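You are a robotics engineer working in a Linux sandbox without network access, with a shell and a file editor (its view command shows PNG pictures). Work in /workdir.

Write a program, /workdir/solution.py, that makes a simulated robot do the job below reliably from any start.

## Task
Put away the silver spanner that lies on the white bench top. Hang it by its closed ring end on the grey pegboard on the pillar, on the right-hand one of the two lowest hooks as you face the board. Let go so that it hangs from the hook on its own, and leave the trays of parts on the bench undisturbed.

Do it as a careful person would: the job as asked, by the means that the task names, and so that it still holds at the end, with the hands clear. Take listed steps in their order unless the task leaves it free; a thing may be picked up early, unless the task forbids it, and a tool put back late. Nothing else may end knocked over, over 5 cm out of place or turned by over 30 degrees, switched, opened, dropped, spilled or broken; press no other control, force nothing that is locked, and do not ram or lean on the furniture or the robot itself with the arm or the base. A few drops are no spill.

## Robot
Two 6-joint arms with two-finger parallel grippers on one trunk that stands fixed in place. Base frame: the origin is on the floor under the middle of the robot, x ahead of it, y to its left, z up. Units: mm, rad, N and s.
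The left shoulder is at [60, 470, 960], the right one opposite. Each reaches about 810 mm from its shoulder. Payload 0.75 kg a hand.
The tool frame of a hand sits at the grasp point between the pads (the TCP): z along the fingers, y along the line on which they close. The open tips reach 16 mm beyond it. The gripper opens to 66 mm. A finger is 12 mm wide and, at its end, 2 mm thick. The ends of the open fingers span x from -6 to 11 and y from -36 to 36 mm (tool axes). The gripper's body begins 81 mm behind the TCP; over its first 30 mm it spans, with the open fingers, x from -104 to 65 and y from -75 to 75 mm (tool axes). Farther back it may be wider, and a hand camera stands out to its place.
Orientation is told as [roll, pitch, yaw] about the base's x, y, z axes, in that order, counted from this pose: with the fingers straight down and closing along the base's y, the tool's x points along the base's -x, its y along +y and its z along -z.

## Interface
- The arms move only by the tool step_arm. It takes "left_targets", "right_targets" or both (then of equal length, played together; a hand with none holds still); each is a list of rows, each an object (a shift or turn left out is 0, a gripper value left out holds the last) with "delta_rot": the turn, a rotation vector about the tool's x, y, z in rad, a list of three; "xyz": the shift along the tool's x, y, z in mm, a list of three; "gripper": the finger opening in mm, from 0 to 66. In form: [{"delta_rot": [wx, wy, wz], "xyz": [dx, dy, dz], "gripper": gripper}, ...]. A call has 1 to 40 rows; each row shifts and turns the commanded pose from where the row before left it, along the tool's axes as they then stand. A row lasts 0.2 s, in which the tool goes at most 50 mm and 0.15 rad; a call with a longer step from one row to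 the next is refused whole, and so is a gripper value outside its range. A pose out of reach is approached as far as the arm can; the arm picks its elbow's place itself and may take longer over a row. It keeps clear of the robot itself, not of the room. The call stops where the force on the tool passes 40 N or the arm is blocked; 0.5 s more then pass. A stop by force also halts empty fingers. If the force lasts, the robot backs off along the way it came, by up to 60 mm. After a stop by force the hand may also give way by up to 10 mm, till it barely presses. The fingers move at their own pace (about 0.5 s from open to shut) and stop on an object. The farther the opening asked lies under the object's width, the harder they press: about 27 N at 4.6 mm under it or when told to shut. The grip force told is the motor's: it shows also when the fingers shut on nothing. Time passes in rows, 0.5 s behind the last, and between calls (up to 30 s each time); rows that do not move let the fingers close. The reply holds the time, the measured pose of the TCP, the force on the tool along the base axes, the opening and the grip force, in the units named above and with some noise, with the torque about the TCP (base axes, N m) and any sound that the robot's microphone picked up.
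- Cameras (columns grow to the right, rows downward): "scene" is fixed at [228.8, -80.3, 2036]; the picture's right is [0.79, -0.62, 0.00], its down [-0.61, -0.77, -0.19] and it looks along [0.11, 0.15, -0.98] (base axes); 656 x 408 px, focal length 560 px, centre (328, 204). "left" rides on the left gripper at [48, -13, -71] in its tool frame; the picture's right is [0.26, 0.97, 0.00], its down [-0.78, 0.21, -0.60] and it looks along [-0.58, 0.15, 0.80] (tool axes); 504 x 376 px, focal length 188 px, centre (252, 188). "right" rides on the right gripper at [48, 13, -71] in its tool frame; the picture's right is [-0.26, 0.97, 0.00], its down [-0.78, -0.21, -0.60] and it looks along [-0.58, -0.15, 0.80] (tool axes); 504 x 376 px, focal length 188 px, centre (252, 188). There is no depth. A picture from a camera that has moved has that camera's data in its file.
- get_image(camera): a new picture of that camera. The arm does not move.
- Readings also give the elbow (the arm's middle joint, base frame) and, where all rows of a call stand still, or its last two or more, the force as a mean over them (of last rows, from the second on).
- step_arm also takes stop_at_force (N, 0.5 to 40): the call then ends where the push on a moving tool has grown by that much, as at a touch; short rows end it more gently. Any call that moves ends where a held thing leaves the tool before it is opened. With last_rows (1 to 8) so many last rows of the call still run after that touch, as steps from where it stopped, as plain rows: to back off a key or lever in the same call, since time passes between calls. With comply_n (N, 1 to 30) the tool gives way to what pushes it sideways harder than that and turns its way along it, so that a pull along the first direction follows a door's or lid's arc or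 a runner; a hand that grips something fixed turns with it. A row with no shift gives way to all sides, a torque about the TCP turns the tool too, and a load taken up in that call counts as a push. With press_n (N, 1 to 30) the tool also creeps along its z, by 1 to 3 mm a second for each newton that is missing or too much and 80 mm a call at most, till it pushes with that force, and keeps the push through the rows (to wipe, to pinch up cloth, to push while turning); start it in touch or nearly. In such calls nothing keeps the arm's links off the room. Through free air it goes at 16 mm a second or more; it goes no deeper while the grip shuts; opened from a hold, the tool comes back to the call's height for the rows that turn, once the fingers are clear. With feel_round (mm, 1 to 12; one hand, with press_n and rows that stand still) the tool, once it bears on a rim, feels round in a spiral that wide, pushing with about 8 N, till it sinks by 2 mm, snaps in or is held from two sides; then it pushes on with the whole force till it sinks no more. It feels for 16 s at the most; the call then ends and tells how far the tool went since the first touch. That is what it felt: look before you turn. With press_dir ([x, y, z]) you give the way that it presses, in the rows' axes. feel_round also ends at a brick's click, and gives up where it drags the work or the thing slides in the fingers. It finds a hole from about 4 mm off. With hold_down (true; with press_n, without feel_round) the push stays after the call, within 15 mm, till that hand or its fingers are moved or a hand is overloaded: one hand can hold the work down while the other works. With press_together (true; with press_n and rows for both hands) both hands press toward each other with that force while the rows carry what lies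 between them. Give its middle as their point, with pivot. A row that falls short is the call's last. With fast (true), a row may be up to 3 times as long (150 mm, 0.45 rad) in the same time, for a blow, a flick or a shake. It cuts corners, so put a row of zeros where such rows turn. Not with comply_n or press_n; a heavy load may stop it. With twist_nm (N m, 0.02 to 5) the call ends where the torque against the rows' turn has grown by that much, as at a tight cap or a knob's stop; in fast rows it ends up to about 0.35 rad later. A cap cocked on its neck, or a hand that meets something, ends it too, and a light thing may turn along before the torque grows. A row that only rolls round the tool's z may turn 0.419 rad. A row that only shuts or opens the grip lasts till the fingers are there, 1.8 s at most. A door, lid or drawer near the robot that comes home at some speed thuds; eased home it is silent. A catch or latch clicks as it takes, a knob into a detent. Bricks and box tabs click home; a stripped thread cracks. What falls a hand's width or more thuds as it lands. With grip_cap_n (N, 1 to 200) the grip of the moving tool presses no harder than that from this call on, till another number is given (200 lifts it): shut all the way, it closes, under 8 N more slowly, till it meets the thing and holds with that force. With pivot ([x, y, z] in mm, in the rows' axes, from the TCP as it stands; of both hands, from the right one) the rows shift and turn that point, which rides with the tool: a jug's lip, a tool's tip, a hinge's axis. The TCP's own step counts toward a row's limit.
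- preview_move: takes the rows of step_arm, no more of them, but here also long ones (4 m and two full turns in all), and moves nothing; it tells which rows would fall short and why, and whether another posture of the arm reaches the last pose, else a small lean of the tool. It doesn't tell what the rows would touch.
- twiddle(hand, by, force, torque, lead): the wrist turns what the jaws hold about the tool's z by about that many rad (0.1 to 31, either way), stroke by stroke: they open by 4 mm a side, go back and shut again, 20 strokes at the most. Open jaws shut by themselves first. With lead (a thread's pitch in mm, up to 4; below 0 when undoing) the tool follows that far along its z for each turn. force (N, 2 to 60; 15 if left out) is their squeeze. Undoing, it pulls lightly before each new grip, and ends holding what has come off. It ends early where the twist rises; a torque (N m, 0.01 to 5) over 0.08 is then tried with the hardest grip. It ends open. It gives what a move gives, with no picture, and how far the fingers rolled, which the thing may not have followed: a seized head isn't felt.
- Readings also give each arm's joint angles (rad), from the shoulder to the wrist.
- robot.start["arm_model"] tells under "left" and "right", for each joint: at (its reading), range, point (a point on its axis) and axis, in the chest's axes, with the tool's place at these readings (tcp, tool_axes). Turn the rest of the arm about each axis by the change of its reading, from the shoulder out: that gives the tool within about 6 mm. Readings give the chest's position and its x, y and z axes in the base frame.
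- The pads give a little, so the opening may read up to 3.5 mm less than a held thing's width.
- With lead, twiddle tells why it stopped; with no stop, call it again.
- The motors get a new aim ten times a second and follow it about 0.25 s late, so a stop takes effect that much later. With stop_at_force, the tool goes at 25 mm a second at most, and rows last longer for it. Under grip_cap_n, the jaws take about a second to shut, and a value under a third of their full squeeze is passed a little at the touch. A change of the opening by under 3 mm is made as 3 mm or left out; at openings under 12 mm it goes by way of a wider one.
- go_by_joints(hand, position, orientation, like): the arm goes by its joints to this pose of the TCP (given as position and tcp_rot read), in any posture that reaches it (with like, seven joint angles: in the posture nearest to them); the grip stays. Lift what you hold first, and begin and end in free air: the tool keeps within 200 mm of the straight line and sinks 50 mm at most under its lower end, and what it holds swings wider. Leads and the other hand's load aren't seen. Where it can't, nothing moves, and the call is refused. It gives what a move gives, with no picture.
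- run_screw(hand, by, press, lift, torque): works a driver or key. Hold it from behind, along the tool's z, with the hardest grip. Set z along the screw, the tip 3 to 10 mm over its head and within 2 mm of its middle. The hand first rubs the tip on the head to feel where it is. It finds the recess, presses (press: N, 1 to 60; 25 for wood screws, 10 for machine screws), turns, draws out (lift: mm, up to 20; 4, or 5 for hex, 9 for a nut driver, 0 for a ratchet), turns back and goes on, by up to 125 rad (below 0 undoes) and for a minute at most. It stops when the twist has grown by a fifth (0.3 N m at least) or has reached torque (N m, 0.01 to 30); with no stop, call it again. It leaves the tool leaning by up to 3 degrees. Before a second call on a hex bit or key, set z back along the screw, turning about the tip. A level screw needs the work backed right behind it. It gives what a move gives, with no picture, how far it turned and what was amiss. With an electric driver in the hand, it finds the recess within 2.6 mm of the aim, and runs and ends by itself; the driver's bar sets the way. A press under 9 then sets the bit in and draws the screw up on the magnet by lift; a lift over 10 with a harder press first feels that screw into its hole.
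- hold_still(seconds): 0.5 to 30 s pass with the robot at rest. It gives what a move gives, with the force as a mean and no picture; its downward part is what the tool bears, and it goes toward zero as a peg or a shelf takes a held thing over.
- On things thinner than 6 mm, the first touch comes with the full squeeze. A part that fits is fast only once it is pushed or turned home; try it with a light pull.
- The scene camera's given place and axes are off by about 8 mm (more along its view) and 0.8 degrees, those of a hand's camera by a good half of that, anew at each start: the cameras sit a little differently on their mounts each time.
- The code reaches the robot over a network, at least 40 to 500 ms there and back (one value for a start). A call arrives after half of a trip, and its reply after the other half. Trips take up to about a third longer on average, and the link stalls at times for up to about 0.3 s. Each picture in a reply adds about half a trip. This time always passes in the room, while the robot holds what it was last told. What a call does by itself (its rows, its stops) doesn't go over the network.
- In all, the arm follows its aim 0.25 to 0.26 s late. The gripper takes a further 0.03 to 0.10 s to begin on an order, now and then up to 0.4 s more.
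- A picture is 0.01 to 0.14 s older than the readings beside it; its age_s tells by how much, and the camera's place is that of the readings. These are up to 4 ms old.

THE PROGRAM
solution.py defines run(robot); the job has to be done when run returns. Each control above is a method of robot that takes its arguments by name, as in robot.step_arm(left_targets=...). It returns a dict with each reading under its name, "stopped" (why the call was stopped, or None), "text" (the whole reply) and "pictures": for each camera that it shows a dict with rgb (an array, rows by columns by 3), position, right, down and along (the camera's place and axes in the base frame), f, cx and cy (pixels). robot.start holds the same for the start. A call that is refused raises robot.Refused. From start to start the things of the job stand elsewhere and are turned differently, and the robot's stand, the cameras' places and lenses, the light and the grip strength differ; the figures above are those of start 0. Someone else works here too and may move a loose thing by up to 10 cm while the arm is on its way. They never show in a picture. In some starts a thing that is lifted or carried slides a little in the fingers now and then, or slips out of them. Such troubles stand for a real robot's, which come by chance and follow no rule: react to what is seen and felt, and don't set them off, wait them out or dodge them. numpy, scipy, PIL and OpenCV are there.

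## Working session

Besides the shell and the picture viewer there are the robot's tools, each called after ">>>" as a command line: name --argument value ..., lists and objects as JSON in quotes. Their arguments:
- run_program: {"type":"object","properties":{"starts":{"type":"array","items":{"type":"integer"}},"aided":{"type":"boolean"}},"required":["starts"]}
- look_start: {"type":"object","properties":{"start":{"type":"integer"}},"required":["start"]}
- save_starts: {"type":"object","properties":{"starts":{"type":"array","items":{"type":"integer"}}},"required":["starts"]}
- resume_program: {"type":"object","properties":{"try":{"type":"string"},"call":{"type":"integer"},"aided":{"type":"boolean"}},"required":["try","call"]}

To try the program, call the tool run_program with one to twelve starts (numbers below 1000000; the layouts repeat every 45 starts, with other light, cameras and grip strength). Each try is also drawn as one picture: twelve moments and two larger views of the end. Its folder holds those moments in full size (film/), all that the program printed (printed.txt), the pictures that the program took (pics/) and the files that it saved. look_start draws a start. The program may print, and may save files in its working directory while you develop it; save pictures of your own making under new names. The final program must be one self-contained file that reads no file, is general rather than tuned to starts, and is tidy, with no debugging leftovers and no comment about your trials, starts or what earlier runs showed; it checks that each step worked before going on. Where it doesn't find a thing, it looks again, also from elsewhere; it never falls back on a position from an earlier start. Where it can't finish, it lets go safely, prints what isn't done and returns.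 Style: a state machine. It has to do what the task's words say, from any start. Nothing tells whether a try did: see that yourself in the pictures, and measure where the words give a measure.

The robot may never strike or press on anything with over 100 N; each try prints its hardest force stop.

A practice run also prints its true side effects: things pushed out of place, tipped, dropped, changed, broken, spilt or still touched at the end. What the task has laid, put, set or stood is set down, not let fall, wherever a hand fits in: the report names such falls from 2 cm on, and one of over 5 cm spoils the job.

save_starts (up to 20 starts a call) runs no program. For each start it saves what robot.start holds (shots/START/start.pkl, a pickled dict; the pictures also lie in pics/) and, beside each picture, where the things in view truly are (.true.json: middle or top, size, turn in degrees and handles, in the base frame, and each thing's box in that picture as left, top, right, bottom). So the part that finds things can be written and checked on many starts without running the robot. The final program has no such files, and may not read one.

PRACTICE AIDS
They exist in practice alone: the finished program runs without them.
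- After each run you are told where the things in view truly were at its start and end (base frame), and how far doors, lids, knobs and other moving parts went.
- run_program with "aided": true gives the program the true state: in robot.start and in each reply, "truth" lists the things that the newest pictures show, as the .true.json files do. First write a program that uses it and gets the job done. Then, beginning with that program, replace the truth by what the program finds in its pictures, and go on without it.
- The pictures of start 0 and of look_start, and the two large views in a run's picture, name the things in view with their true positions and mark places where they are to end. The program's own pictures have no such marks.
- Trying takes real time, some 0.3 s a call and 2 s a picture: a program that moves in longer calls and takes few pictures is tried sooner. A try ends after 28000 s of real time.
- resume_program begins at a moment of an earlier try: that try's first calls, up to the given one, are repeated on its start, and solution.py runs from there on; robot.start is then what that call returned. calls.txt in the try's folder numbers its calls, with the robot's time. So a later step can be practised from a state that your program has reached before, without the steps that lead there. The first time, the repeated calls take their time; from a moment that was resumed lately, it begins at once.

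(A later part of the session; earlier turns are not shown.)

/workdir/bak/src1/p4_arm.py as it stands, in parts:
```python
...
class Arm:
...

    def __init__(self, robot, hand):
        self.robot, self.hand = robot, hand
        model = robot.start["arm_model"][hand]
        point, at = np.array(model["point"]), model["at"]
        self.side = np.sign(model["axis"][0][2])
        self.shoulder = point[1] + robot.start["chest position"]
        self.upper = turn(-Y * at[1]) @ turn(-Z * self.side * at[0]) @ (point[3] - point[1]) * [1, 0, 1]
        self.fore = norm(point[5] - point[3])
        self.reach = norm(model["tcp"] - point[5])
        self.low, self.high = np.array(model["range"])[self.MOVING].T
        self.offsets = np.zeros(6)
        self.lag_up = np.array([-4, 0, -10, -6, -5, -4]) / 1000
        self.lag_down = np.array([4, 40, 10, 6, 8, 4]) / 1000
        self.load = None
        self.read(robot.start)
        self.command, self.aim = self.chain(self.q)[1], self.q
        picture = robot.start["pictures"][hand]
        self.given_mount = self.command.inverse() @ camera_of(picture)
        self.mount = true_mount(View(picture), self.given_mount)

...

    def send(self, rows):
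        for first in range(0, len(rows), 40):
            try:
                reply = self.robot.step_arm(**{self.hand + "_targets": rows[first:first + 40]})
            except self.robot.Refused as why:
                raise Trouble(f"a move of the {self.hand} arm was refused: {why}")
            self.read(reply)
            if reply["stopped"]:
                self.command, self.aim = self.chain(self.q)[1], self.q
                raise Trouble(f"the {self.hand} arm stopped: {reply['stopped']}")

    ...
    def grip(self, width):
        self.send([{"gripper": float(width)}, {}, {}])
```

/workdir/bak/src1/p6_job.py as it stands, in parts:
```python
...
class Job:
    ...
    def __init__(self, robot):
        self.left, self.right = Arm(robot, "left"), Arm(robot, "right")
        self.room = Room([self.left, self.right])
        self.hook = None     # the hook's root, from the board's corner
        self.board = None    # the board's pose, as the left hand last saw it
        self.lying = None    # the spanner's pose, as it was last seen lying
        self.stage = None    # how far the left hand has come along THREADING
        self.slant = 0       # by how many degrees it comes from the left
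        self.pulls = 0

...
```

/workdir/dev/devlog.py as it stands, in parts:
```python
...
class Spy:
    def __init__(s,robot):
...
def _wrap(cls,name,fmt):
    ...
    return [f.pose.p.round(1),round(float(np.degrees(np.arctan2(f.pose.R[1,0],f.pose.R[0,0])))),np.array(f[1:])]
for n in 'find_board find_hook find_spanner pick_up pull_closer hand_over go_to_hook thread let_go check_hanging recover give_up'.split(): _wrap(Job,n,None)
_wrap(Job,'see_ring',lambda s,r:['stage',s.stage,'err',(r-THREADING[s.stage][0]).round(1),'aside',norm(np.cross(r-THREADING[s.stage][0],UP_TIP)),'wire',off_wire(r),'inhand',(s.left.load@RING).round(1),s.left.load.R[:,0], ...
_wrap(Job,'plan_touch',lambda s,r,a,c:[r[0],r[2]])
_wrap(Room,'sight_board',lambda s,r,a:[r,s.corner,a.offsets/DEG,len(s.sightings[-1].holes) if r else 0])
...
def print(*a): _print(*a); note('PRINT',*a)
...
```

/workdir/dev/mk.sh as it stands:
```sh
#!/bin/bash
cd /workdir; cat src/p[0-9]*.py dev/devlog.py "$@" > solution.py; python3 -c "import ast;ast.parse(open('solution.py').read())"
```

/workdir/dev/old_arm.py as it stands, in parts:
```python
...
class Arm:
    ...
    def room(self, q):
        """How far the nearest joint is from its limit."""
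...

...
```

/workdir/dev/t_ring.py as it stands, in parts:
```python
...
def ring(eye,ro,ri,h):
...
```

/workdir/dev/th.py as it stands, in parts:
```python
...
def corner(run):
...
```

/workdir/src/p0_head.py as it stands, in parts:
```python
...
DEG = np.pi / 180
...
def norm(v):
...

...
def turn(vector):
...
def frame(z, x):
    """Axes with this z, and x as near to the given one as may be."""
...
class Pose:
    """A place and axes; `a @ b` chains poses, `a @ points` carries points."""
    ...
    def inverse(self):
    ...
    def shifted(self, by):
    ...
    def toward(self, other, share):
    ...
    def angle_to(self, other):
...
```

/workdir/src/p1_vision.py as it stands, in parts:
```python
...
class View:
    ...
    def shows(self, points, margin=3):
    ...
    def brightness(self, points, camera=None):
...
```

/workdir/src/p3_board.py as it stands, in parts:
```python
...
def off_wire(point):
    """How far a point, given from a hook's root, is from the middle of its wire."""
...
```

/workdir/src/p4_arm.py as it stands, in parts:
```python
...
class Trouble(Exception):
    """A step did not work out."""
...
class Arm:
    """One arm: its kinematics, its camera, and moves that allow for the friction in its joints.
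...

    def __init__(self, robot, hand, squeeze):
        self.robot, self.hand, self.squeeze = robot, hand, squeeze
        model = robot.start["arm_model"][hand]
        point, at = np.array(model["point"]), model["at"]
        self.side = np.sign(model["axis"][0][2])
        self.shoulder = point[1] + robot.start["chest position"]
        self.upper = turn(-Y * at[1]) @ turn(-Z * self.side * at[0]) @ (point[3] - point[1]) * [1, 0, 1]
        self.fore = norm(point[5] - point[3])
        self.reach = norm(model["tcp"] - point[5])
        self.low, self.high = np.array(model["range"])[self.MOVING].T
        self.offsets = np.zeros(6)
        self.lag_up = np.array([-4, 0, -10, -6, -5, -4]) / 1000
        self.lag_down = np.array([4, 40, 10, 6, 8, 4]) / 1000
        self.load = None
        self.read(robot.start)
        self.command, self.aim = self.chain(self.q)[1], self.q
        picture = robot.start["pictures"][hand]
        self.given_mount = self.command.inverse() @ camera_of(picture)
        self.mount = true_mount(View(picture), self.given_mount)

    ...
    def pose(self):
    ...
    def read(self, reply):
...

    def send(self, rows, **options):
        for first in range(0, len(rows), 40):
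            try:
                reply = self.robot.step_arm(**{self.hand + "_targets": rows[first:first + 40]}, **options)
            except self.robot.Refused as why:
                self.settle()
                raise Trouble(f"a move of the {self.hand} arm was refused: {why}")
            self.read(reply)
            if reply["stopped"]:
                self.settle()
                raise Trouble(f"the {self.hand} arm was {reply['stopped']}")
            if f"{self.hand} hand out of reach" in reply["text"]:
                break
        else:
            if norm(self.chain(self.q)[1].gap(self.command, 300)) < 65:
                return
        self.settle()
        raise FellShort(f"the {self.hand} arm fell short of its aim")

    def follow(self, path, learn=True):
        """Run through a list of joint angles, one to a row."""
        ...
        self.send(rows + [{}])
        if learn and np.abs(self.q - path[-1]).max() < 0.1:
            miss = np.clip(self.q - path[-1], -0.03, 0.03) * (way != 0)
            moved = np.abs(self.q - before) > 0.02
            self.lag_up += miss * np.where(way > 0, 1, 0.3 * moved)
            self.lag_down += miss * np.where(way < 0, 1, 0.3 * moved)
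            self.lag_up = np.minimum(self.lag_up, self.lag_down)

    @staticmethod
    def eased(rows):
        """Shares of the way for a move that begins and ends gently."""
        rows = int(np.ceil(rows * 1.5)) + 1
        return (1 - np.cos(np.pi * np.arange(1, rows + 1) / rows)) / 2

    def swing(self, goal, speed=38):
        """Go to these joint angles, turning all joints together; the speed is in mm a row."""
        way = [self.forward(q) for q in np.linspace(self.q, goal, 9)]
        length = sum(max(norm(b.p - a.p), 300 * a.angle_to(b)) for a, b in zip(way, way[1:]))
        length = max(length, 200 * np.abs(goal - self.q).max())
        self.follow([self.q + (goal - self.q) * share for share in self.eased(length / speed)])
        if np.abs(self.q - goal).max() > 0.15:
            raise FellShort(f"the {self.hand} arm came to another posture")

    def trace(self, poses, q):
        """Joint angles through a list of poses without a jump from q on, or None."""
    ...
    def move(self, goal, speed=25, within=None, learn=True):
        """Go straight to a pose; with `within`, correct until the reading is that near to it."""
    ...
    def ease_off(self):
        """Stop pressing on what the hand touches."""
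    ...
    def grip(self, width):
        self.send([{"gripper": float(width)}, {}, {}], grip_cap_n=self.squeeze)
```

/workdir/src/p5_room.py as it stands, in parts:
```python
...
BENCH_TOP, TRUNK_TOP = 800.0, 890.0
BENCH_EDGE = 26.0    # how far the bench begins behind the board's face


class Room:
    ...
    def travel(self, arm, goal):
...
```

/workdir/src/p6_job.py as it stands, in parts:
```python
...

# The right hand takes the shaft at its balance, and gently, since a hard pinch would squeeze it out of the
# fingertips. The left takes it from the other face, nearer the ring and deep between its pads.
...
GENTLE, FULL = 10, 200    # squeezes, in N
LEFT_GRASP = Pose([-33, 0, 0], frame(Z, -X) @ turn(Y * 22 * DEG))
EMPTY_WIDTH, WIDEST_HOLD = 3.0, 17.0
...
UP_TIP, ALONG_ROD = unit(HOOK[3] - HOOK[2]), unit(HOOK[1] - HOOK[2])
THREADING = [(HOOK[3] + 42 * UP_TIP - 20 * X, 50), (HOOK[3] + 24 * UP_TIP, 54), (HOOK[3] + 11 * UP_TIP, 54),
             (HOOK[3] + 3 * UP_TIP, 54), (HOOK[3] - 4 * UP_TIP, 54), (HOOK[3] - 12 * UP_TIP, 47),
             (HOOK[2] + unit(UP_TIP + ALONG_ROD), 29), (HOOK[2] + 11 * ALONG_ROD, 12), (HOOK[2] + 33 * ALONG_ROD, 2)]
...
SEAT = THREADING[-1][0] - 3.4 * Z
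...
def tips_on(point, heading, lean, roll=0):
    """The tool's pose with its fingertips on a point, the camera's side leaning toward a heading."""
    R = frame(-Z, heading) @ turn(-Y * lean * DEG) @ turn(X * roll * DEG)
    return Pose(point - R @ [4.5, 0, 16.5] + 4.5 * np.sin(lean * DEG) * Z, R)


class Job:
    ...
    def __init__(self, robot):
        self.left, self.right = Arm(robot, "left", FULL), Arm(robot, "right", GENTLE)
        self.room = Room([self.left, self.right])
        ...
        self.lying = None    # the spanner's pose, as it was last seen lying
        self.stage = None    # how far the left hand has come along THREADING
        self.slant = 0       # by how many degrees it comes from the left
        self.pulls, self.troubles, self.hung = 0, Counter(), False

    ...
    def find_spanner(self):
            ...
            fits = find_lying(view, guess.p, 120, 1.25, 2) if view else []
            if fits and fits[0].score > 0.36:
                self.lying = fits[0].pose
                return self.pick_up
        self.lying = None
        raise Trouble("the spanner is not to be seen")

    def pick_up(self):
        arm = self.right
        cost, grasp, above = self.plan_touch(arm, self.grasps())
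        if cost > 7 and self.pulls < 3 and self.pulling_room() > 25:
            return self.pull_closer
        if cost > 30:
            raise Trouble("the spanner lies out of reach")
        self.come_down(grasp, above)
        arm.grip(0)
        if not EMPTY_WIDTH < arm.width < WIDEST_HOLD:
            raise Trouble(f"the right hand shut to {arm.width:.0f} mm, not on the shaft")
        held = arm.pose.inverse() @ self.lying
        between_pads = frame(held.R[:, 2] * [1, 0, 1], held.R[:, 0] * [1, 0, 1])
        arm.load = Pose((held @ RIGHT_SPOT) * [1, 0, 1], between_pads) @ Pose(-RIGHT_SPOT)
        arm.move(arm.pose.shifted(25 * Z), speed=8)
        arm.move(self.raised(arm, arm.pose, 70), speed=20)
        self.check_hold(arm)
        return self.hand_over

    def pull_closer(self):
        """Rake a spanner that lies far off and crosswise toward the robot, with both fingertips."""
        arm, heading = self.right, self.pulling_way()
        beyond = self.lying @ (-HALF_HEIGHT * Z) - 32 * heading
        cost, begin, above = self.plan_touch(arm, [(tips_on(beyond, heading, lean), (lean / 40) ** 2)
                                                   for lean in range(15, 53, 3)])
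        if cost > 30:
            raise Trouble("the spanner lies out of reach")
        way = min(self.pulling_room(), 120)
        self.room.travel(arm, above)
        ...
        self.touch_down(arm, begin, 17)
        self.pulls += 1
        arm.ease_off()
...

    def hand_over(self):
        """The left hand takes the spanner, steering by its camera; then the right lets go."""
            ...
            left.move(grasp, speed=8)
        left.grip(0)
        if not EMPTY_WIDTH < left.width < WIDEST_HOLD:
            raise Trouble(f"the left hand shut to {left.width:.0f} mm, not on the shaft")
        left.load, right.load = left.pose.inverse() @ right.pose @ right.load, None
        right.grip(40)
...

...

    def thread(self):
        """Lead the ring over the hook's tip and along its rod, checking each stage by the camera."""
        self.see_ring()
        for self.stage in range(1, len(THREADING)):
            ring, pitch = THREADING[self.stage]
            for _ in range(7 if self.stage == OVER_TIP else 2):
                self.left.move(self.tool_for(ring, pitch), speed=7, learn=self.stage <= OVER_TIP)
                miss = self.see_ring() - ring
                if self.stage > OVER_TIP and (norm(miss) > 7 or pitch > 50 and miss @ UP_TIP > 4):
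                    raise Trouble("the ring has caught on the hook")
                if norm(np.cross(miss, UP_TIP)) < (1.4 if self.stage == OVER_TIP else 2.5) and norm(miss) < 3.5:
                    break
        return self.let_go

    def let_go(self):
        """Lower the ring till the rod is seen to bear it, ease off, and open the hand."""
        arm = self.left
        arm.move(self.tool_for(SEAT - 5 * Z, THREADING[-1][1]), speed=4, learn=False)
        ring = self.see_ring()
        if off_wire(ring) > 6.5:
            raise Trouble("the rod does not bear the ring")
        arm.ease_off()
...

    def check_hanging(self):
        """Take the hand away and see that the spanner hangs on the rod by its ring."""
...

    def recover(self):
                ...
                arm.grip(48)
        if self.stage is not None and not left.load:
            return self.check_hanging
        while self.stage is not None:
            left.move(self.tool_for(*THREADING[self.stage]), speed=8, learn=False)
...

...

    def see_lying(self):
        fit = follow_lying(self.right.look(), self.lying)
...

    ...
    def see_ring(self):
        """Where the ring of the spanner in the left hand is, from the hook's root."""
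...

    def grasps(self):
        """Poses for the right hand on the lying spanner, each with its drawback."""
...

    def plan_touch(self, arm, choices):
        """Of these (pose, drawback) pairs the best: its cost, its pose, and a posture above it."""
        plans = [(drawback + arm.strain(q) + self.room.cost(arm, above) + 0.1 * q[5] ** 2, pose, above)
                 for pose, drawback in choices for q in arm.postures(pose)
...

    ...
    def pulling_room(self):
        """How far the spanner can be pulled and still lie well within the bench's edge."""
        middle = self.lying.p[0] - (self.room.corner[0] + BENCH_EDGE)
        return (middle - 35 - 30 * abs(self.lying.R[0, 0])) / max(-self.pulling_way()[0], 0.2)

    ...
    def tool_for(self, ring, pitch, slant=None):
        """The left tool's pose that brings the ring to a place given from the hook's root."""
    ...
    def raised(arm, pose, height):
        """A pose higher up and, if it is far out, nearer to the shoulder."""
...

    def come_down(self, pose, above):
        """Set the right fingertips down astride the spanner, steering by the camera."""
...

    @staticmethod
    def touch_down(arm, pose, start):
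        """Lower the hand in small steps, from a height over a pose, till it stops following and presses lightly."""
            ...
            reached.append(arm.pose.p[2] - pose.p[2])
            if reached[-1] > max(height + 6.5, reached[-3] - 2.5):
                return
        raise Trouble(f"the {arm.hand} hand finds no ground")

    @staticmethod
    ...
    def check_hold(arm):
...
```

```bash
cd /workdir && python3 - <<'EOF'
import re
p='src/p6_job.py'; s=open(p).read()
def rep(a,b,cnt=1):
    global s
    assert s.count(a)>=1,a
    s=s.replace(a,b,cnt)
def between(a,b,new):
    global s
    i=s.index(a); j=s.index(b,i); s=s[:i]+new+s[j:]

between("# The right hand takes the shaft at its balance","LEFT_GRASP =",
'''# On a flat top the fingertips get only a shallow hold of the shaft. So the right hand slides the spanner till its
# open end sticks out over the bench's edge, and takes it there, deep between the pads.
BALANCE = 7 * X
STAGING, INSET = 45, 17    # how far inside the edge the balance is put: first to turn it, then for good
TIPS = Pose([4.5, 0, 16.5])

# The left hand takes it from the other face, nearer the ring.
''')
between("THREADING = [","SEAT =",
'''THREADING = [(HOOK[3] + 42 * UP_TIP - 20 * X, 50), (HOOK[3] + 36 * UP_TIP, 54), (HOOK[3] + 23 * UP_TIP, 54),
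             (HOOK[3] + 11 * UP_TIP, 54), (HOOK[3] + 3 * UP_TIP, 54), (HOOK[3] - 4 * UP_TIP, 54),
             (HOOK[3] - 11 * UP_TIP, 48), (HOOK[2] + 4 * UP_TIP, 38), (HOOK[2] + UP_TIP + 1.5 * ALONG_ROD, 27),
             (HOOK[2] + 6 * ALONG_ROD, 17), (HOOK[2] + 16 * ALONG_ROD, 8), (HOOK[2] + 33 * ALONG_ROD, 2)]
OVER_TIP, ON_WIRE = 3, 6    # the last stage before the ring meets the wire, and the first at which it would stay
''')
rep("return Pose(point - R @ [4.5, 0, 16.5] + 4.5 * np.sin(lean * DEG) * Z, R)","return Pose(point + 4.5 * np.sin(lean * DEG) * Z, R) @ TIPS.inverse()")
rep('Arm(robot, "left", FULL), Arm(robot, "right", GENTLE)','Arm(robot, "left"), Arm(robot, "right")')
rep('''        self.stage = None    # how far''','''        self.inset = None    # how far inside the bench's edge its balance then was
        self.stage = None    # how far''')
between("            if fits and fits[0].score > 0.36:","    def pull_closer",
'''            if fits and fits[0].score > 0.36:
                self.lying = fits[0].pose
                if self.on_trunk():
                    return self.pick_up
                self.inset = self.see_inset(view)
                sticks_out = self.inset < INSET + 8 and self.lying.R[0, 0] < -np.cos(25 * DEG)
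                return self.pick_up if sticks_out else self.slide_to_edge
        self.lying = None
        raise Trouble("the spanner is not to be seen")

    def slide_to_edge(self):
        """Pinch the spanner, slide it toward the bench's edge, and turn its open end outward."""
        arm = self.right
        cost, pinch, above = self.plan_touch(arm, self.pinches())
        if cost > 7 and self.moves["pull"] < 3 and self.pulling_room() > 25:
            return self.pull_closer
        if cost > 30 or self.moves["slide"] > 12:
            raise Trouble("the spanner cannot be brought to the bench's edge")
        self.moves["slide"] += 1
        self.take(pinch, above, self.touch_down)
        balance = self.lying @ (BALANCE - HALF_HEIGHT * Z)
        place = balance - (self.inset - INSET) * X
        if self.inset > STAGING + 20 or self.lying.R[0, 0] > -np.cos(40 * DEG):
            place += (STAGING - INSET) * X
            place[1] = np.clip(place[1], self.room.corner[1] - 480, self.room.corner[1] - 240)
        angle = np.arctan2(self.lying.R[1, 0], -self.lying.R[0, 0])
        arm.follow(self.plan_slide(place - balance, angle), learn=False)
        self.lying = Pose(place + HALF_HEIGHT * Z, frame(Z, -X))
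        arm.ease_off()
        arm.grip(48)
        arm.move(arm.pose.shifted(35 * Z), speed=10, learn=False)
        return self.find_spanner

''')
rep("self.pulls += 1",'self.moves["pull"] += 1')
rep("self.pulls, self.troubles, self.hung = 0, Counter(), False","self.moves, self.troubles, self.hung = Counter(), Counter(), False")
rep('''    def hand_over(self):''','''    def pick_up(self):
        arm = self.right
        cost, grasp, above = self.plan_touch(arm, self.pinches() if self.on_trunk() else self.deep_grasps())
        if cost > 30:
            raise Trouble("the spanner lies out of reach")
        self.take(grasp, above, self.touch_down if self.on_trunk() else self.lower)
        held = arm.pose.inverse() @ self.lying
        along = (held.inverse() @ TIPS.p) * X
        between_pads = frame(held.R[:, 2] * [1, 0, 1], held.R[:, 0] * [1, 0, 1])
        arm.load = Pose((held @ along) * [1, 0, 1], between_pads) @ Pose(-along)
        arm.move(arm.pose.shifted(30 * Z), speed=8)
        arm.move(self.raised(arm, arm.pose, 70), speed=20)
        self.check_hold(arm)
        return self.hand_over

    def hand_over(self):''')
between("        left.grip(0)\n        if not EMPTY","        left.load, right.load","        self.shut(left)\n")
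between("    def thread(self):","    def let_go",
'''    def thread(self):
        """Lead the ring over the hook's tip and along its rod, checking each stage by the camera.

        An aim is bettered by coming the same way again, since the joints have play.
        """
        self.see_ring()
        self.lead_ring(1)
        self.lead_ring(2)
        for _ in range(6):
            if norm(np.cross(self.lead_ring(OVER_TIP), UP_TIP)) < 2:
                break
            self.left.move(self.tool_for(*THREADING[OVER_TIP - 1]), speed=7)
        else:
            raise Trouble("the ring does not come in line with the hook's tip")
        for stage in range(OVER_TIP + 1, len(THREADING)):
            miss = self.lead_ring(stage)
            if norm(miss) > 8 or stage <= ON_WIRE and miss @ UP_TIP > 5.5:
                raise Trouble("the ring has caught on the hook")
        return self.lower_on_rod

''')
between("    def let_go(self):","    def check_hanging",
'''    def lower_on_rod(self):
        self.left.move(self.tool_for(SEAT - 5 * Z, THREADING[-1][1]), speed=4, learn=False)
        if off_wire(self.see_ring()) > 6.5:
            raise Trouble("the rod does not bear the ring")
        return self.let_go

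    def let_go(self):
        arm = self.left
        arm.ease_off()
        arm.grip(22)
        arm.load = None
        arm.grip(60)
        return self.check_hanging

''')
rep('''        if self.stage is not None and not left.load:
            return self.check_hanging
''','''        if self.stage is not None and (self.stage > ON_WIRE or not left.load):
            return self.let_go
''')
rep('''    def see_lying(self):''','''    def on_trunk(self):
        return self.lying.p[2] > (BENCH_TOP + TRUNK_TOP) / 2

    def see_inset(self, view):
        """How far inside the bench's edge the spanner's balance lies; if it is far, the room's plan will do."""
        balance = self.lying @ (BALANCE - HALF_HEIGHT * Z)
        by_plan = self.room.corner[0] + BENCH_EDGE
        if balance[0] - by_plan > STAGING + 45:
            return balance[0] - by_plan
        edge = find_edge(view, np.r_[by_plan, balance[1:]])
        if edge is None:
            raise Trouble("the bench's edge is not to be seen")
        return balance[0] - edge

    def see_lying(self):''')
between("    def grasps(self):","    def plan_touch",
'''    def pinches(self):
        """Poses with the right fingertips astride the lying spanner's balance, each with its drawback."""
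        spot = self.lying @ (BALANCE - HALF_HEIGHT * Z)
        return [(tips_on(spot, turn(Z * skew * DEG) @ self.lying.R[:, 0] * end, lean, roll),
                 (skew / 12) ** 2 + (lean / 20) ** 2 + (roll / 4) ** 2)
                for end in (1, -1) for skew in range(-20, 21, 5) for lean in range(0, 46, 5) for roll in (-4, -2, 0, 2, 4)]

    def deep_grasps(self):
        """Poses with the right pads on the shaft, just clear of the bench's edge."""
        spot = self.lying @ (BALANCE + (max(self.inset, 10) + 17) / -self.lying.R[0, 0] * X)
        return [(tips_on(spot - 14 * Z, self.lying.R[:, 0] * end, 0), (1 - end) / 2) for end in (1, -1)]

    def plan_slide(self, shift, angle):
        """Joint angles that slide the right fingertips over the bench, upright at the end, and then turn them."""
        arm = self.right
        begin = arm.pose.shifted(-3 * Z) @ TIPS
        end = Pose(begin.p + shift - 4.5 * abs(begin.R[2, 0]) * Z, frame(-Z, begin.R[:, 0]))
        straight = [begin.toward(end, share) for share in arm.eased(max(norm(shift) / 8, begin.angle_to(end) / 0.04))]
        for angle in (angle, angle - 2 * np.pi * np.sign(angle), angle / 2, 0):
            turning = [Pose(end.p, turn(Z * angle * share) @ end.R) for share in arm.eased(abs(angle) / 0.12)]
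            path = arm.trace([pose @ TIPS.inverse() for pose in straight + turning], arm.q)
            if path and abs(angle) < 4.5:
                return path
        raise Trouble("the right arm cannot slide the spanner from where it lies")

''')
rep("+ 0.1 * q[5] ** 2, pose, above)","+ 0.1 * norm(q[3::2]) ** 2, pose, above)")
between("    def come_down(self","    @staticmethod\n    def touch_down",
'''    def take(self, pose, above, descend):
        """Bring the right fingers astride the lying spanner, steering by the camera, and shut them."""
        arm, hold = self.right, self.lying.inverse() @ pose
        arm.grip(52)
        self.room.travel(arm, above)
        self.see_lying()
        arm.move((self.lying @ hold).shifted(26 * Z), speed=10, within=3)
        self.see_lying()
        descend(arm, self.lying @ hold)
        self.see_lying()
        if norm((self.lying @ hold).p - arm.pose.p) > 12:
            raise Trouble("the fingers have not come down astride the spanner")
        self.shut(arm)

    def lead_ring(self, stage):
        """Move the ring to a stage of THREADING, and see by how much it misses that."""
        self.stage = stage
        self.left.move(self.tool_for(*THREADING[stage]), speed=7, learn=stage <= OVER_TIP)
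        return self.see_ring() - THREADING[stage][0]

    @staticmethod
    def lower(arm, pose):
        arm.move(pose, speed=5, learn=False)
        if arm.pose.p[2] > pose.p[2] + 7:
            raise Trouble("the fingers do not get past the bench's edge")

''')
rep("def touch_down(arm, pose, start):","def touch_down(arm, pose, start=8):")
rep('''            if reached[-1] > max(height + 6.5, reached[-3] - 2.5):
                return
''','''            if reached[-1] > max(height + 6.5, reached[-3] - 2.5):
                arm.move(arm.pose.shifted(-3 * Z), learn=False)
                return
''')
rep('''    @staticmethod
    def draw_back''','''    @staticmethod
    def shut(arm):
        arm.grip(0)
        if not EMPTY_WIDTH < arm.width < WIDEST_HOLD:
            raise Trouble(f"the {arm.hand} hand shut to {arm.width:.0f} mm, not on the shaft")

    @staticmethod
    def draw_back''')
rep("middle = self.lying.p[0] - (self.room.corner[0] + BENCH_EDGE)\n        return (middle - 35 - 30","return (self.inset - STAGING - 30")
open(p,'w').write(s)

p='src/p4_arm.py'; s=open(p).read()
rep("def __init__(self, robot, hand, squeeze):\n        self.robot, self.hand, self.squeeze = robot, hand, squeeze","def __init__(self, robot, hand):\n        self.robot, self.hand = robot, hand")
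rep(", {}, {}], grip_cap_n=self.squeeze)",", {}, {}])")
rep("def send(self, rows, **options):","def send(self, rows):"); rep("rows[first:first + 40]}, **options)","rows[first:first + 40]})")
open(p,'w').write(s)

p='src/p5_room.py'; s=open(p).read()
rep("BENCH_EDGE = 26.0    # how far the bench begins behind the board's face\n",'''BENCH_EDGE = 22.0    # about how far the bench begins behind the board's face


def find_edge(view, point):
    """The x at which the white top ends toward the robot, within 40 mm of a point as high; None if it is not plain."""
    offsets = np.arange(-40, 40, 0.5)
    points = point + offsets[:, None, None] * X + np.arange(-70, 71, 4)[:, None] * Y
    grey = np.median(view.brightness(points), axis=1)
    step = np.argmax(grey[6:] - grey[:-6]) + 3
    plain = view.shows(points[step]).mean() > 0.6 and np.median(grey[step:]) > 1.5 * np.median(grey[:step])
    return point[0] + offsets[step] if plain else None
''')
open(p,'w').write(s)

p='dev/devlog.py'; s=open(p).read()
rep("find_spanner pick_up pull_closer","find_spanner slide_to_edge lower_on_rod pick_up pull_closer")
rep("_wrap(Job,'plan_touch'","_wrap(Job,'see_inset',lambda s,r,v:[r])\n_wrap(Job,'plan_touch'")
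open(p,'w').write(s)
EOF
dev/mk.sh && grep -n "RIGHT_SPOT\|self.pulls\|come_down" src/*.py
```

```text
(no output)
```

>>> run_program --starts '[10,7]' --aided true

```text
start 10: the program ran to its end; ended at 344 s after 147 calls; force stops 0; side effects: none; picture: runs/037_start10/film.png
truly, at the start (base frame, mm): spanner middle [624.0, -246.0, 804.0], turned -73.0 degrees; bottom right pegboard hook top [379.0, 91.0, 1227.0], turned -90.0 degrees
truly, at the end (base frame, mm): spanner middle [382.0, 92.0, 1145.0], turned 170.0 degrees; bottom right pegboard hook top [379.0, 91.0, 1227.0], turned -90.0 degrees; machine fan switch middle [632.0, -60.0, 1255.0], turned to -0.0 degrees (shut 0.0, open 90.0)
truly, parts that move: machine fan switch turns from 0 (shut) to 90 (open) degrees: -0 at the start, -0 to -0 on the way, -0 at the end
The spanner hangs on the hook.
find_boar find_hook find_span slide_to_ pull_clos find_span slide_to_ find_span slide_to_ find_span pick_up hand_over go_to_hoo thread lower_on_ let_go check_han t=344

start 7: the program ran to its end; ended at 290 s after 131 calls; force stops 0; side effects: none; picture: runs/037_start7/film.png
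truly, at the start (base frame, mm): spanner middle [612.0, -288.0, 804.0], turned 152.0 degrees; bottom right pegboard hook top [429.0, 91.0, 1227.0], turned -90.0 degrees
truly, at the end (base frame, mm): spanner middle [433.0, 92.0, 1145.0], turned 163.0 degrees; bottom right pegboard hook top [429.0, 91.0, 1227.0], turned -90.0 degrees; machine fan switch middle [682.0, -60.0, 1255.0], turned to -0.0 degrees (shut 0.0, open 90.0)
truly, parts that move: machine fan switch turns from 0 (shut) to 90 (open) degrees: -0 at the start, -0 to -0 on the way, -0 at the end; aisle fan switch turns from 0 (shut) to 90 (open) degrees: 0 at the start, 0 to 0 on the way, 0 at the end
The spanner hangs on the hook.
find_boar find_hook find_span slide_to_ find_span slide_to_ find_span pick_up hand_over go_to_hoo thread lower_on_ let_go check_han t=290
```

```bash
cd /workdir && cat > dev/brief.py <<'EOF'
import sys,re,glob
for d in sorted(sum((glob.glob(f'runs/{a}*') for a in sys.argv[1:]),[])):
    try: lines=open(d+'/log.txt').read().split('\n')
    except FileNotFoundError: continue
    s=int(d.split('start')[1]); out=[]; sp=None; last=None; worst=0; wire=0; tries=0
    for l in lines:
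        m=re.search(r'look \d+ right \w+ \[([^\]]*)\] (\S+)',l)
        if m: sp=(list(map(float,m[1].split(','))),float(m[2]))
        if 'see_inset' in l: out.append(f"in{float(l.split()[-1]):.0f}"+(f"({sp[0][0]:.0f},{sp[1]:.0f}°)" if sp else ''))
        if '== pull' in l: out.append('PULL')
        m=re.search(r'grip (\w)\w+ 0 ([\d.]+)',l)
        if m: out.append(m[1]+m[2])
        m=re.search(r'stage (\d+) err \[([^\]]*)\] aside ([\d.]+) wire ([\d.]+) inhand \[([^\]]*)\]',l)
        if m:
            st=int(m[1]); v=list(map(float,m[5].split()))
            if last is None or abs(v[0]-last[0])>1.5 or abs(v[2]-last[2])>2: out.append(f'h{st}:{v[0]:.0f},{v[2]:.0f}'); last=v
            if st==3: out.append(f'a{float(m[3]):.1f}')
            if st>=4: out.append(f'{float(m[3] if st==4 else m[4]):.1f}')
        if 'PRINT' in l: out.append('['+l.split('PRINT')[1].strip().replace('Trouble in ','!')[:70]+']')
    print(d[5:],*out)
EOF
python3 dev/brief.py 037
```

```text
037_start10 in170(624,-73°) PULL in74(522,-73°) r12.8 in42(500,179°) r13.2 in20(477,179°) r14.7 l10.1 h0:40,14 a1.4 0.8 1.4 1.2 0.9 1.6 3.0 3.6 h11:40,12 1.1 3.0 [The spanner hangs on the hook.]
037_start7 in95(612,152°) r13.3 in61(566,178°) r13.2 in20(524,180°) r14.2 l10.3 h0:43,16 h3:44,14 a2.9 a4.3 h3:44,11 a1.8 0.4 1.4 1.5 2.7 3.4 5.0 4.2 1.1 3.2 [The spanner hangs on the hook.]
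```

View /workdir/runs/037_start7/film.png

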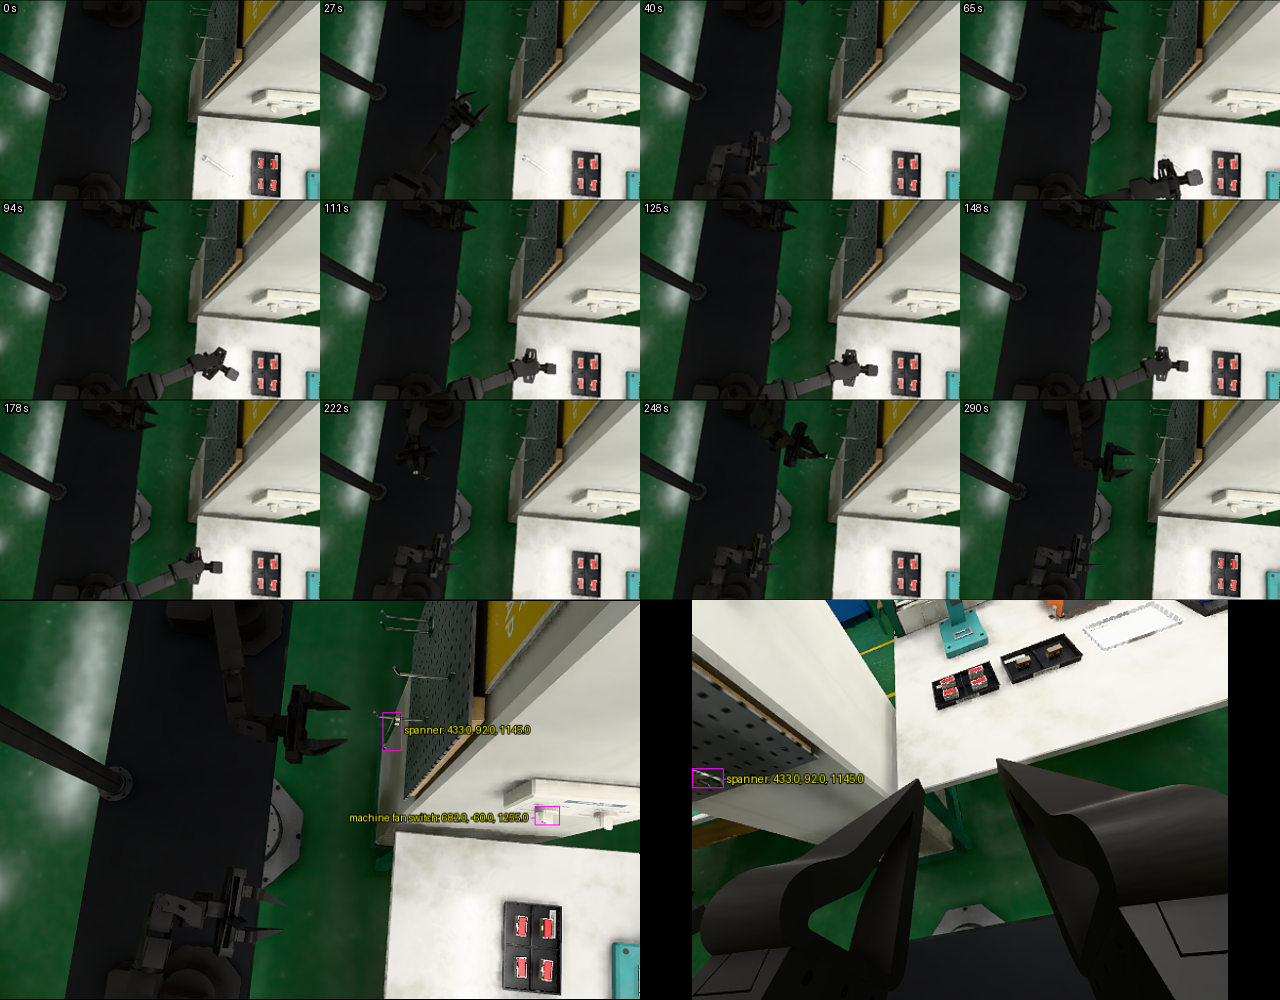

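>>> run_program --starts '[5,8,18,29,3,9,20,21]' --aided true

```text
start 5: the program ran to its end; ended at 313 s after 139 calls; force stops 0; side effects: none; picture: runs/038_start5/film.png
truly, at the start (base frame, mm): spanner middle [655.0, -222.0, 804.0], turned 85.0 degrees; bottom right pegboard hook top [379.0, 141.0, 1227.0], turned -90.0 degrees
truly, at the end (base frame, mm): spanner middle [368.0, 141.0, 1145.0], turned -173.0 degrees; bottom right pegboard hook top [379.0, 141.0, 1227.0], turned -90.0 degrees; machine fan switch middle [632.0, -10.0, 1255.0], turned to -0.0 degrees (shut 0.0, open 90.0)
truly, parts that move: machine fan switch turns from 0 (shut) to 90 (open) degrees: -0 at the start, -0 to -0 on the way, -0 at the end
Trouble in thread: the ring has caught on the hook.
The spanner hangs on the hook.
find_boar find_hook find_span slide_to_ pull_clos find_span slide_to_ find_span slide_to_ find_span pick_up hand_over go_to_hoo thread recover let_go check_han t=312

start 8: the program ran to its end; ended at 300 s after 131 calls; force stops 0; side effects: none; picture: runs/038_start8/film.png
truly, at the start (base frame, mm): spanner middle [614.0, -308.0, 804.0], turned 116.0 degrees; bottom right pegboard hook top [429.0, 41.0, 1227.0], turned -90.0 degrees
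truly, at the end (base frame, mm): spanner middle [432.0, 42.0, 1145.0], turned 168.0 degrees; bottom right pegboard hook top [429.0, 41.0, 1227.0], turned -90.0 degrees; machine fan switch middle [682.0, -110.0, 1255.0], turned to -0.0 degrees (shut 0.0, open 90.0)
truly, parts that move: machine fan switch turns from 0 (shut) to 90 (open) degrees: -0 at the start, -0 to -0 on the way, -0 at the end; aisle fan switch turns from 0 (shut) to 90 (open) degrees: 0 at the start, 0 to 0 on the way, 0 at the end
The spanner hangs on the hook.
find_boar find_hook find_span slide_to_ find_span slide_to_ find_span pick_up hand_over go_to_hoo thread lower_on_ let_go check_han t=300

start 18: the program ran to its end; ended at 293 s after 146 calls; force stops 0; side effects: none; picture: runs/038_start18/film.png
truly, at the start (base frame, mm): spanner middle [584.0, -78.0, 804.0], turned 142.0 degrees; bottom right pegboard hook top [379.0, 191.0, 1227.0], turned -90.0 degrees
truly, at the end (base frame, mm): spanner middle [380.0, 192.0, 1145.0], turned 168.0 degrees; bottom right pegboard hook top [379.0, 191.0, 1227.0], turned -90.0 degrees; machine fan switch middle [632.0, 40.0, 1255.0], turned to -0.0 degrees (shut 0.0, open 90.0)
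truly, parts that move: machine fan switch turns from 0 (shut) to 90 (open) degrees: -0 at the start, -0 to -0 on the way, -0 at the end; aisle fan switch turns from 0 (shut) to 90 (open) degrees: 0 at the start, 0 to 0 on the way, 0 at the end
The spanner hangs on the hook.
find_boar find_hook find_span slide_to_ pull_clos find_span slide_to_ find_span slide_to_ find_span pick_up hand_over go_to_hoo thread lower_on_ let_go check_han t=293

start 29: the program ran to its end; ended at 308 s after 152 calls; force stops 0; side effects: none; picture: runs/038_start29/film.png
truly, at the start (base frame, mm): spanner middle [691.0, -314.0, 804.0], turned 68.0 degrees; bottom right pegboard hook top [429.0, 141.0, 1227.0], turned -90.0 degrees
truly, at the end (base frame, mm): spanner middle [427.0, 141.0, 1145.0], turned 178.0 degrees; bottom right pegboard hook top [429.0, 141.0, 1227.0], turned -90.0 degrees; machine fan switch middle [682.0, -10.0, 1255.0], turned to -0.0 degrees (shut 0.0, open 90.0)
truly, parts that move: machine fan switch turns from 0 (shut) to 90 (open) degrees: -0 at the start, -0 to -0 on the way, -0 at the end
The spanner hangs on the hook.
find_boar find_hook find_span slide_to_ pull_clos find_span slide_to_ find_span slide_to_ find_span pick_up hand_over go_to_hoo thread lower_on_ let_go check_han t=308

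start 3: the program ran to its end; ended at 299 s after 145 calls; force stops 0; side effects: none; picture: runs/038_start3/film.png
truly, at the start (base frame, mm): spanner middle [651.0, -341.0, 804.0], turned 57.0 degrees; bottom right pegboard hook top [429.0, 141.0, 1227.0], turned -90.0 degrees
truly, at the end (base frame, mm): spanner middle [433.0, 142.0, 1145.0], turned 160.0 degrees; bottom right pegboard hook top [429.0, 141.0, 1227.0], turned -90.0 degrees; machine fan switch middle [682.0, -10.0, 1255.0], turned to -0.0 degrees (shut 0.0, open 90.0)
truly, parts that move: machine fan switch turns from 0 (shut) to 90 (open) degrees: -0 at the start, -0 to -0 on the way, -0 at the end
The spanner hangs on the hook.
find_boar find_hook find_span slide_to_ find_span slide_to_ find_span pick_up hand_over go_to_hoo thread lower_on_ let_go check_han t=299

start 9: the program ran to its end; ended at 602 s after 186 calls; force stops 0; side effects: spanner on the floor; picture: runs/038_start9/film.png
truly, at the start (base frame, mm): spanner middle [602.0, -368.0, 804.0], turned -113.0 degrees; bottom right pegboard hook top [429.0, 141.0, 1227.0], turned -90.0 degrees
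truly, at the end (base frame, mm): spanner middle [642.0, -604.0, 12.0], turned -164.0 degrees; bottom right pegboard hook top [429.0, 141.0, 1227.0], turned -90.0 degrees; machine fan switch middle [682.0, -10.0, 1255.0], turned to -0.0 degrees (shut 0.0, open 90.0)
truly, parts that move: machine fan switch turns from 0 (shut) to 90 (open) degrees: -0 at the start, -0 to -0 on the way, -0 at the end; aisle fan switch turns from 0 (shut) to 90 (open) degrees: 0 at the start, 0 to 0 on the way, 0 at the end; air press left button slides from 0 (shut) to 4 (open) mm: -0 at the start, -0 to -0 on the way, -0 at the end; arbor press ram slides from 0 (shut) to 86 (open) mm: -0 at the start, -0 to -0 on the way, -0 at the end
Trouble in pick_up: the right arm was stopped in row 8 (right hand): the held thing left the tool; the commanded pose is now the measured one.
Trouble in find_spanner: the spanner is not to be seen.
Trouble in find_spanner: the spanner is not to be seen.
Trouble in find_spanner: the spanner is not to be seen.
Trouble in find_spanner: the spanner is not to be seen.
Trouble in find_spanner: the spanner is not to be seen.
Trouble in find_spanner: the spanner is not to be seen.
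Trouble in find_spanner: the spanner is not to be seen.
Not done: the spanner is not seen to hang on the hook.
find_boar find_hook find_span slide_to_ find_span slide_to_ find_span pick_up recover find_span recover find_span recover find_span recover find_span recover find_span recover find_span recover find_span recover give_up t=601

start 20: the program ran to its end; ended at 290 s after 126 calls; force stops 0; side effects: none; picture: runs/038_start20/film.png
truly, at the start (base frame, mm): spanner middle [640.0, -242.0, 804.0], turned 134.0 degrees; bottom right pegboard hook top [429.0, 141.0, 1227.0], turned -90.0 degrees
truly, at the end (base frame, mm): spanner middle [432.0, 141.0, 1145.0], turned 176.0 degrees; bottom right pegboard hook top [429.0, 141.0, 1227.0], turned -90.0 degrees; machine fan switch middle [682.0, -10.0, 1255.0], turned to -0.0 degrees (shut 0.0, open 90.0)
truly, parts that move: machine fan switch turns from 0 (shut) to 90 (open) degrees: -0 at the start, -0 to -0 on the way, -0 at the end
The spanner hangs on the hook.
find_boar find_hook find_span slide_to_ find_span slide_to_ find_span pick_up hand_over go_to_hoo thread lower_on_ let_go check_han t=290

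start 21: the program ran to its end; ended at 358 s after 160 calls; force stops 9, the hardest at 50 N; side effects: spanner is still touched; picture: runs/038_start21/film.png
truly, at the start (base frame, mm): spanner middle [533.0, -288.0, 804.0], turned 99.0 degrees; bottom right pegboard hook top [429.0, 141.0, 1227.0], turned -90.0 degrees
truly, at the end (base frame, mm): spanner middle [591.0, -355.0, 814.0], turned 159.0 degrees; bottom right pegboard hook top [429.0, 141.0, 1227.0], turned -90.0 degrees; unlocked pin housing middle [811.0, -297.0, 815.0], turned -87.0 degrees; unlocked pin housing middle [810.0, -203.0, 815.0], turned -94.0 degrees; parts tray middle [840.0, -250.0, 808.0], turned -90.0 degrees; unpressed network jack middle [840.0, -443.0, 813.0], turned -94.0 degrees; unlocked pin housing middle [871.0, -298.0, 815.0], turned -94.0 degrees; parts tray middle [840.0, -490.0, 808.0], turned -90.0 degrees; unlocked pin housing middle [870.0, -203.0, 815.0], turned -90.0 degrees; unpressed network jack middle [841.0, -537.0, 813.0], turned -87.0 degrees
truly, parts that move: machine fan switch turns from 0 (shut) to 90 (open) degrees: -0 at the start, -0 to -0 on the way, -0 at the end
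 the force on the tool passed its limit at 40 N (the readings are from after the stop) (hand on the other arm); the commanded pose is now the measured one.
Trouble in hand_over: the right arm was stopped in row 19 (right hand): the arm was blocked; the commanded pose is now the measured one.
Trouble in hand_over: the spanner is not to be seen in the right hand.
Trouble in hand_over: the spanner is not to be seen in the right hand.
Trouble in hand_over: the left arm was stopped in row 7 (left hand): the force on the tool passed its limit at 40 N (the readings are from after the stop) (hand on the other arm); the commanded pose is now the measured one.
Trouble in hand_over: the spanner is not to be seen in the right hand.
Trouble in give_up: the right arm was stopped in row 28 (right hand): the force on the tool passed its limit at 46 N (the readings are from after the stop); the commanded pose is now the measured one.
Trouble in give_up: the right arm was stopped in row 9 (right hand): the force on the tool passed its limit at 40 N (the readings are from after the stop); the commanded pose is now the measured one.
Trouble in give_up: the right arm was stopped in row 7 (right hand): the force on the tool passed its limit at 43 N (the readings are from after the stop); the commanded pose is now the measured one.
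Trouble in give_up: the right arm was stopped in row 7 (right hand): the force on the tool passed its limit at 50 N (the readings are from after the stop); the commanded pose is now the measured one.
Trouble in give_up: the right arm was stopped in row 8 (right hand): the force on the tool passed its limit at 48 N (the readings are from after the stop); the commanded pose is now the measured one.
Trouble in give_up: the right arm was stopped in row 7 (right hand): the force on the tool passed its limit at 44 N (the readings are from after the stop); the commanded pose is now the measured one.
Trouble in give_up: the right arm was stopped in row 8 (right hand): the force on the tool passed its limit at 50 N (the readings are from after the stop); the commanded pose is now the measured one.
Not done: the spanner is not seen to hang on the hook.
find_boar find_hook find_span slide_to_ find_span slide_to_ find_span pick_up hand_over recover hand_over recover hand_over recover hand_over recover hand_over recover hand_over recover hand_over recover give_up recover give_up recover give_up recover give_up recover give_up recover give_up recover give_up t=358
```

```bash
cd /workdir && python3 dev/brief.py 038
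```

```text
038_start18 in119(584,142°) PULL in80(537,145°) r12.9 in48(506,-176°) r13.3 in16(474,180°) r12.6 l11.6 h0:42,11 a0.6 2.9 3.8 1.0 1.2 1.1 3.8 3.3 2.6 3.1 [The spanner hangs on the hook.]
038_start20 in131(640,134°) r13.2 in57(563,-166°) r12.7 in19(525,-179°) r14.6 l10.1 h0:42,15 a1.1 0.9 2.0 1.2 0.7 1.5 2.5 3.2 1.7 3.0 [The spanner hangs on the hook.]
038_start21 in32(533,99°) r12.5 in43(551,180°) r13.1 in20(527,179°) r13.4 [!hand_over: the spanner is not to be seen in the right hand.] r13.4 [!hand_over: the left arm was stopped in row 14 (left hand): the force ] r13.4 [!hand_over: the right arm was stopped in row 19 (right hand): the arm ] r12.2 [!hand_over: the spanner is not to be seen in the right hand.] r3.8 [!hand_over: the spanner is not to be seen in the right hand.] r3.5 [!hand_over: the left arm was stopped in row 7 (left hand): the force o] r3.5 [!hand_over: the spanner is not to be seen in the right hand.] r3.5 [!give_up: the right arm was stopped in row 28 (right hand): the force ] r3.2 [!give_up: the right arm was stopped in row 9 (right hand): the force o] r3.2 [!give_up: the right arm was stopped in row 7 (right hand): the force o] r3.2 [!give_up: the right arm was stopped in row 7 (right hand): the force o] r3.2 [!give_up: the right arm was stopped in row 8 (right hand): the force o] r3.2 [!give_up: the right arm was stopped in row 7 (right hand): the force o] r3.2 [!give_up: the right arm was stopped in row 8 (right hand): the force o] [Not done: the spanner is not seen to hang on the hook.]
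038_start29 in196(691,68°) PULL in95(591,68°) r13.3 in55(564,176°) r12.9 in24(527,-178°) r16.8 l11.7 h0:40,17 a2.5 a2.1 a2.0 1.7 2.2 2.2 1.4 1.2 2.5 3.7 h11:40,19 4.5 2.7 [The spanner hangs on the hook.]
038_start3 in150(651,57°) r12.5 in48(555,176°) r13.0 in21(527,-178°) r15.4 l9.9 h0:42,15 a2.5 a3.7 a3.5 h3:43,12 a4.3 a5.4 a0.6 4.4 3.2 2.2 2.1 1.2 1.8 2.7 2.9 3.8 [The spanner hangs on the hook.]
038_start5 in210(655,85°) PULL in110(553,84°) r13.0 in39(497,180°) r13.0 in21(476,-178°) r15.8 l10.4 h0:40,12 a0.1 0.9 2.2 1.5 2.0 8.7 [!thread: the ring has caught on the hook.] l9.4 [The spanner hangs on the hook.]
038_start8 in114(614,116°) r12.8 in45(552,-168°) r13.3 in19(522,-180°) r15.4 l11.9 h0:37,16 a2.1 a3.0 a1.1 1.7 1.7 2.0 3.2 0.9 2.2 0.8 1.9 1.6 [The spanner hangs on the hook.]
038_start9 in95(602,-113°) r12.8 in55(562,-178°) r12.8 in20(525,-178°) r15.1 [!pick_up: the right arm was stopped in row 8 (right hand): the held th] r0.0 [!find_spanner: the spanner is not to be seen.] [!find_spanner: the spanner is not to be seen.] [!find_spanner: the spanner is not to be seen.] [!find_spanner: the spanner is not to be seen.] [!find_spanner: the spanner is not to be seen.] [!find_spanner: the spanner is not to be seen.] [!find_spanner: the spanner is not to be seen.] [Not done: the spanner is not seen to hang on the hook.]
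```

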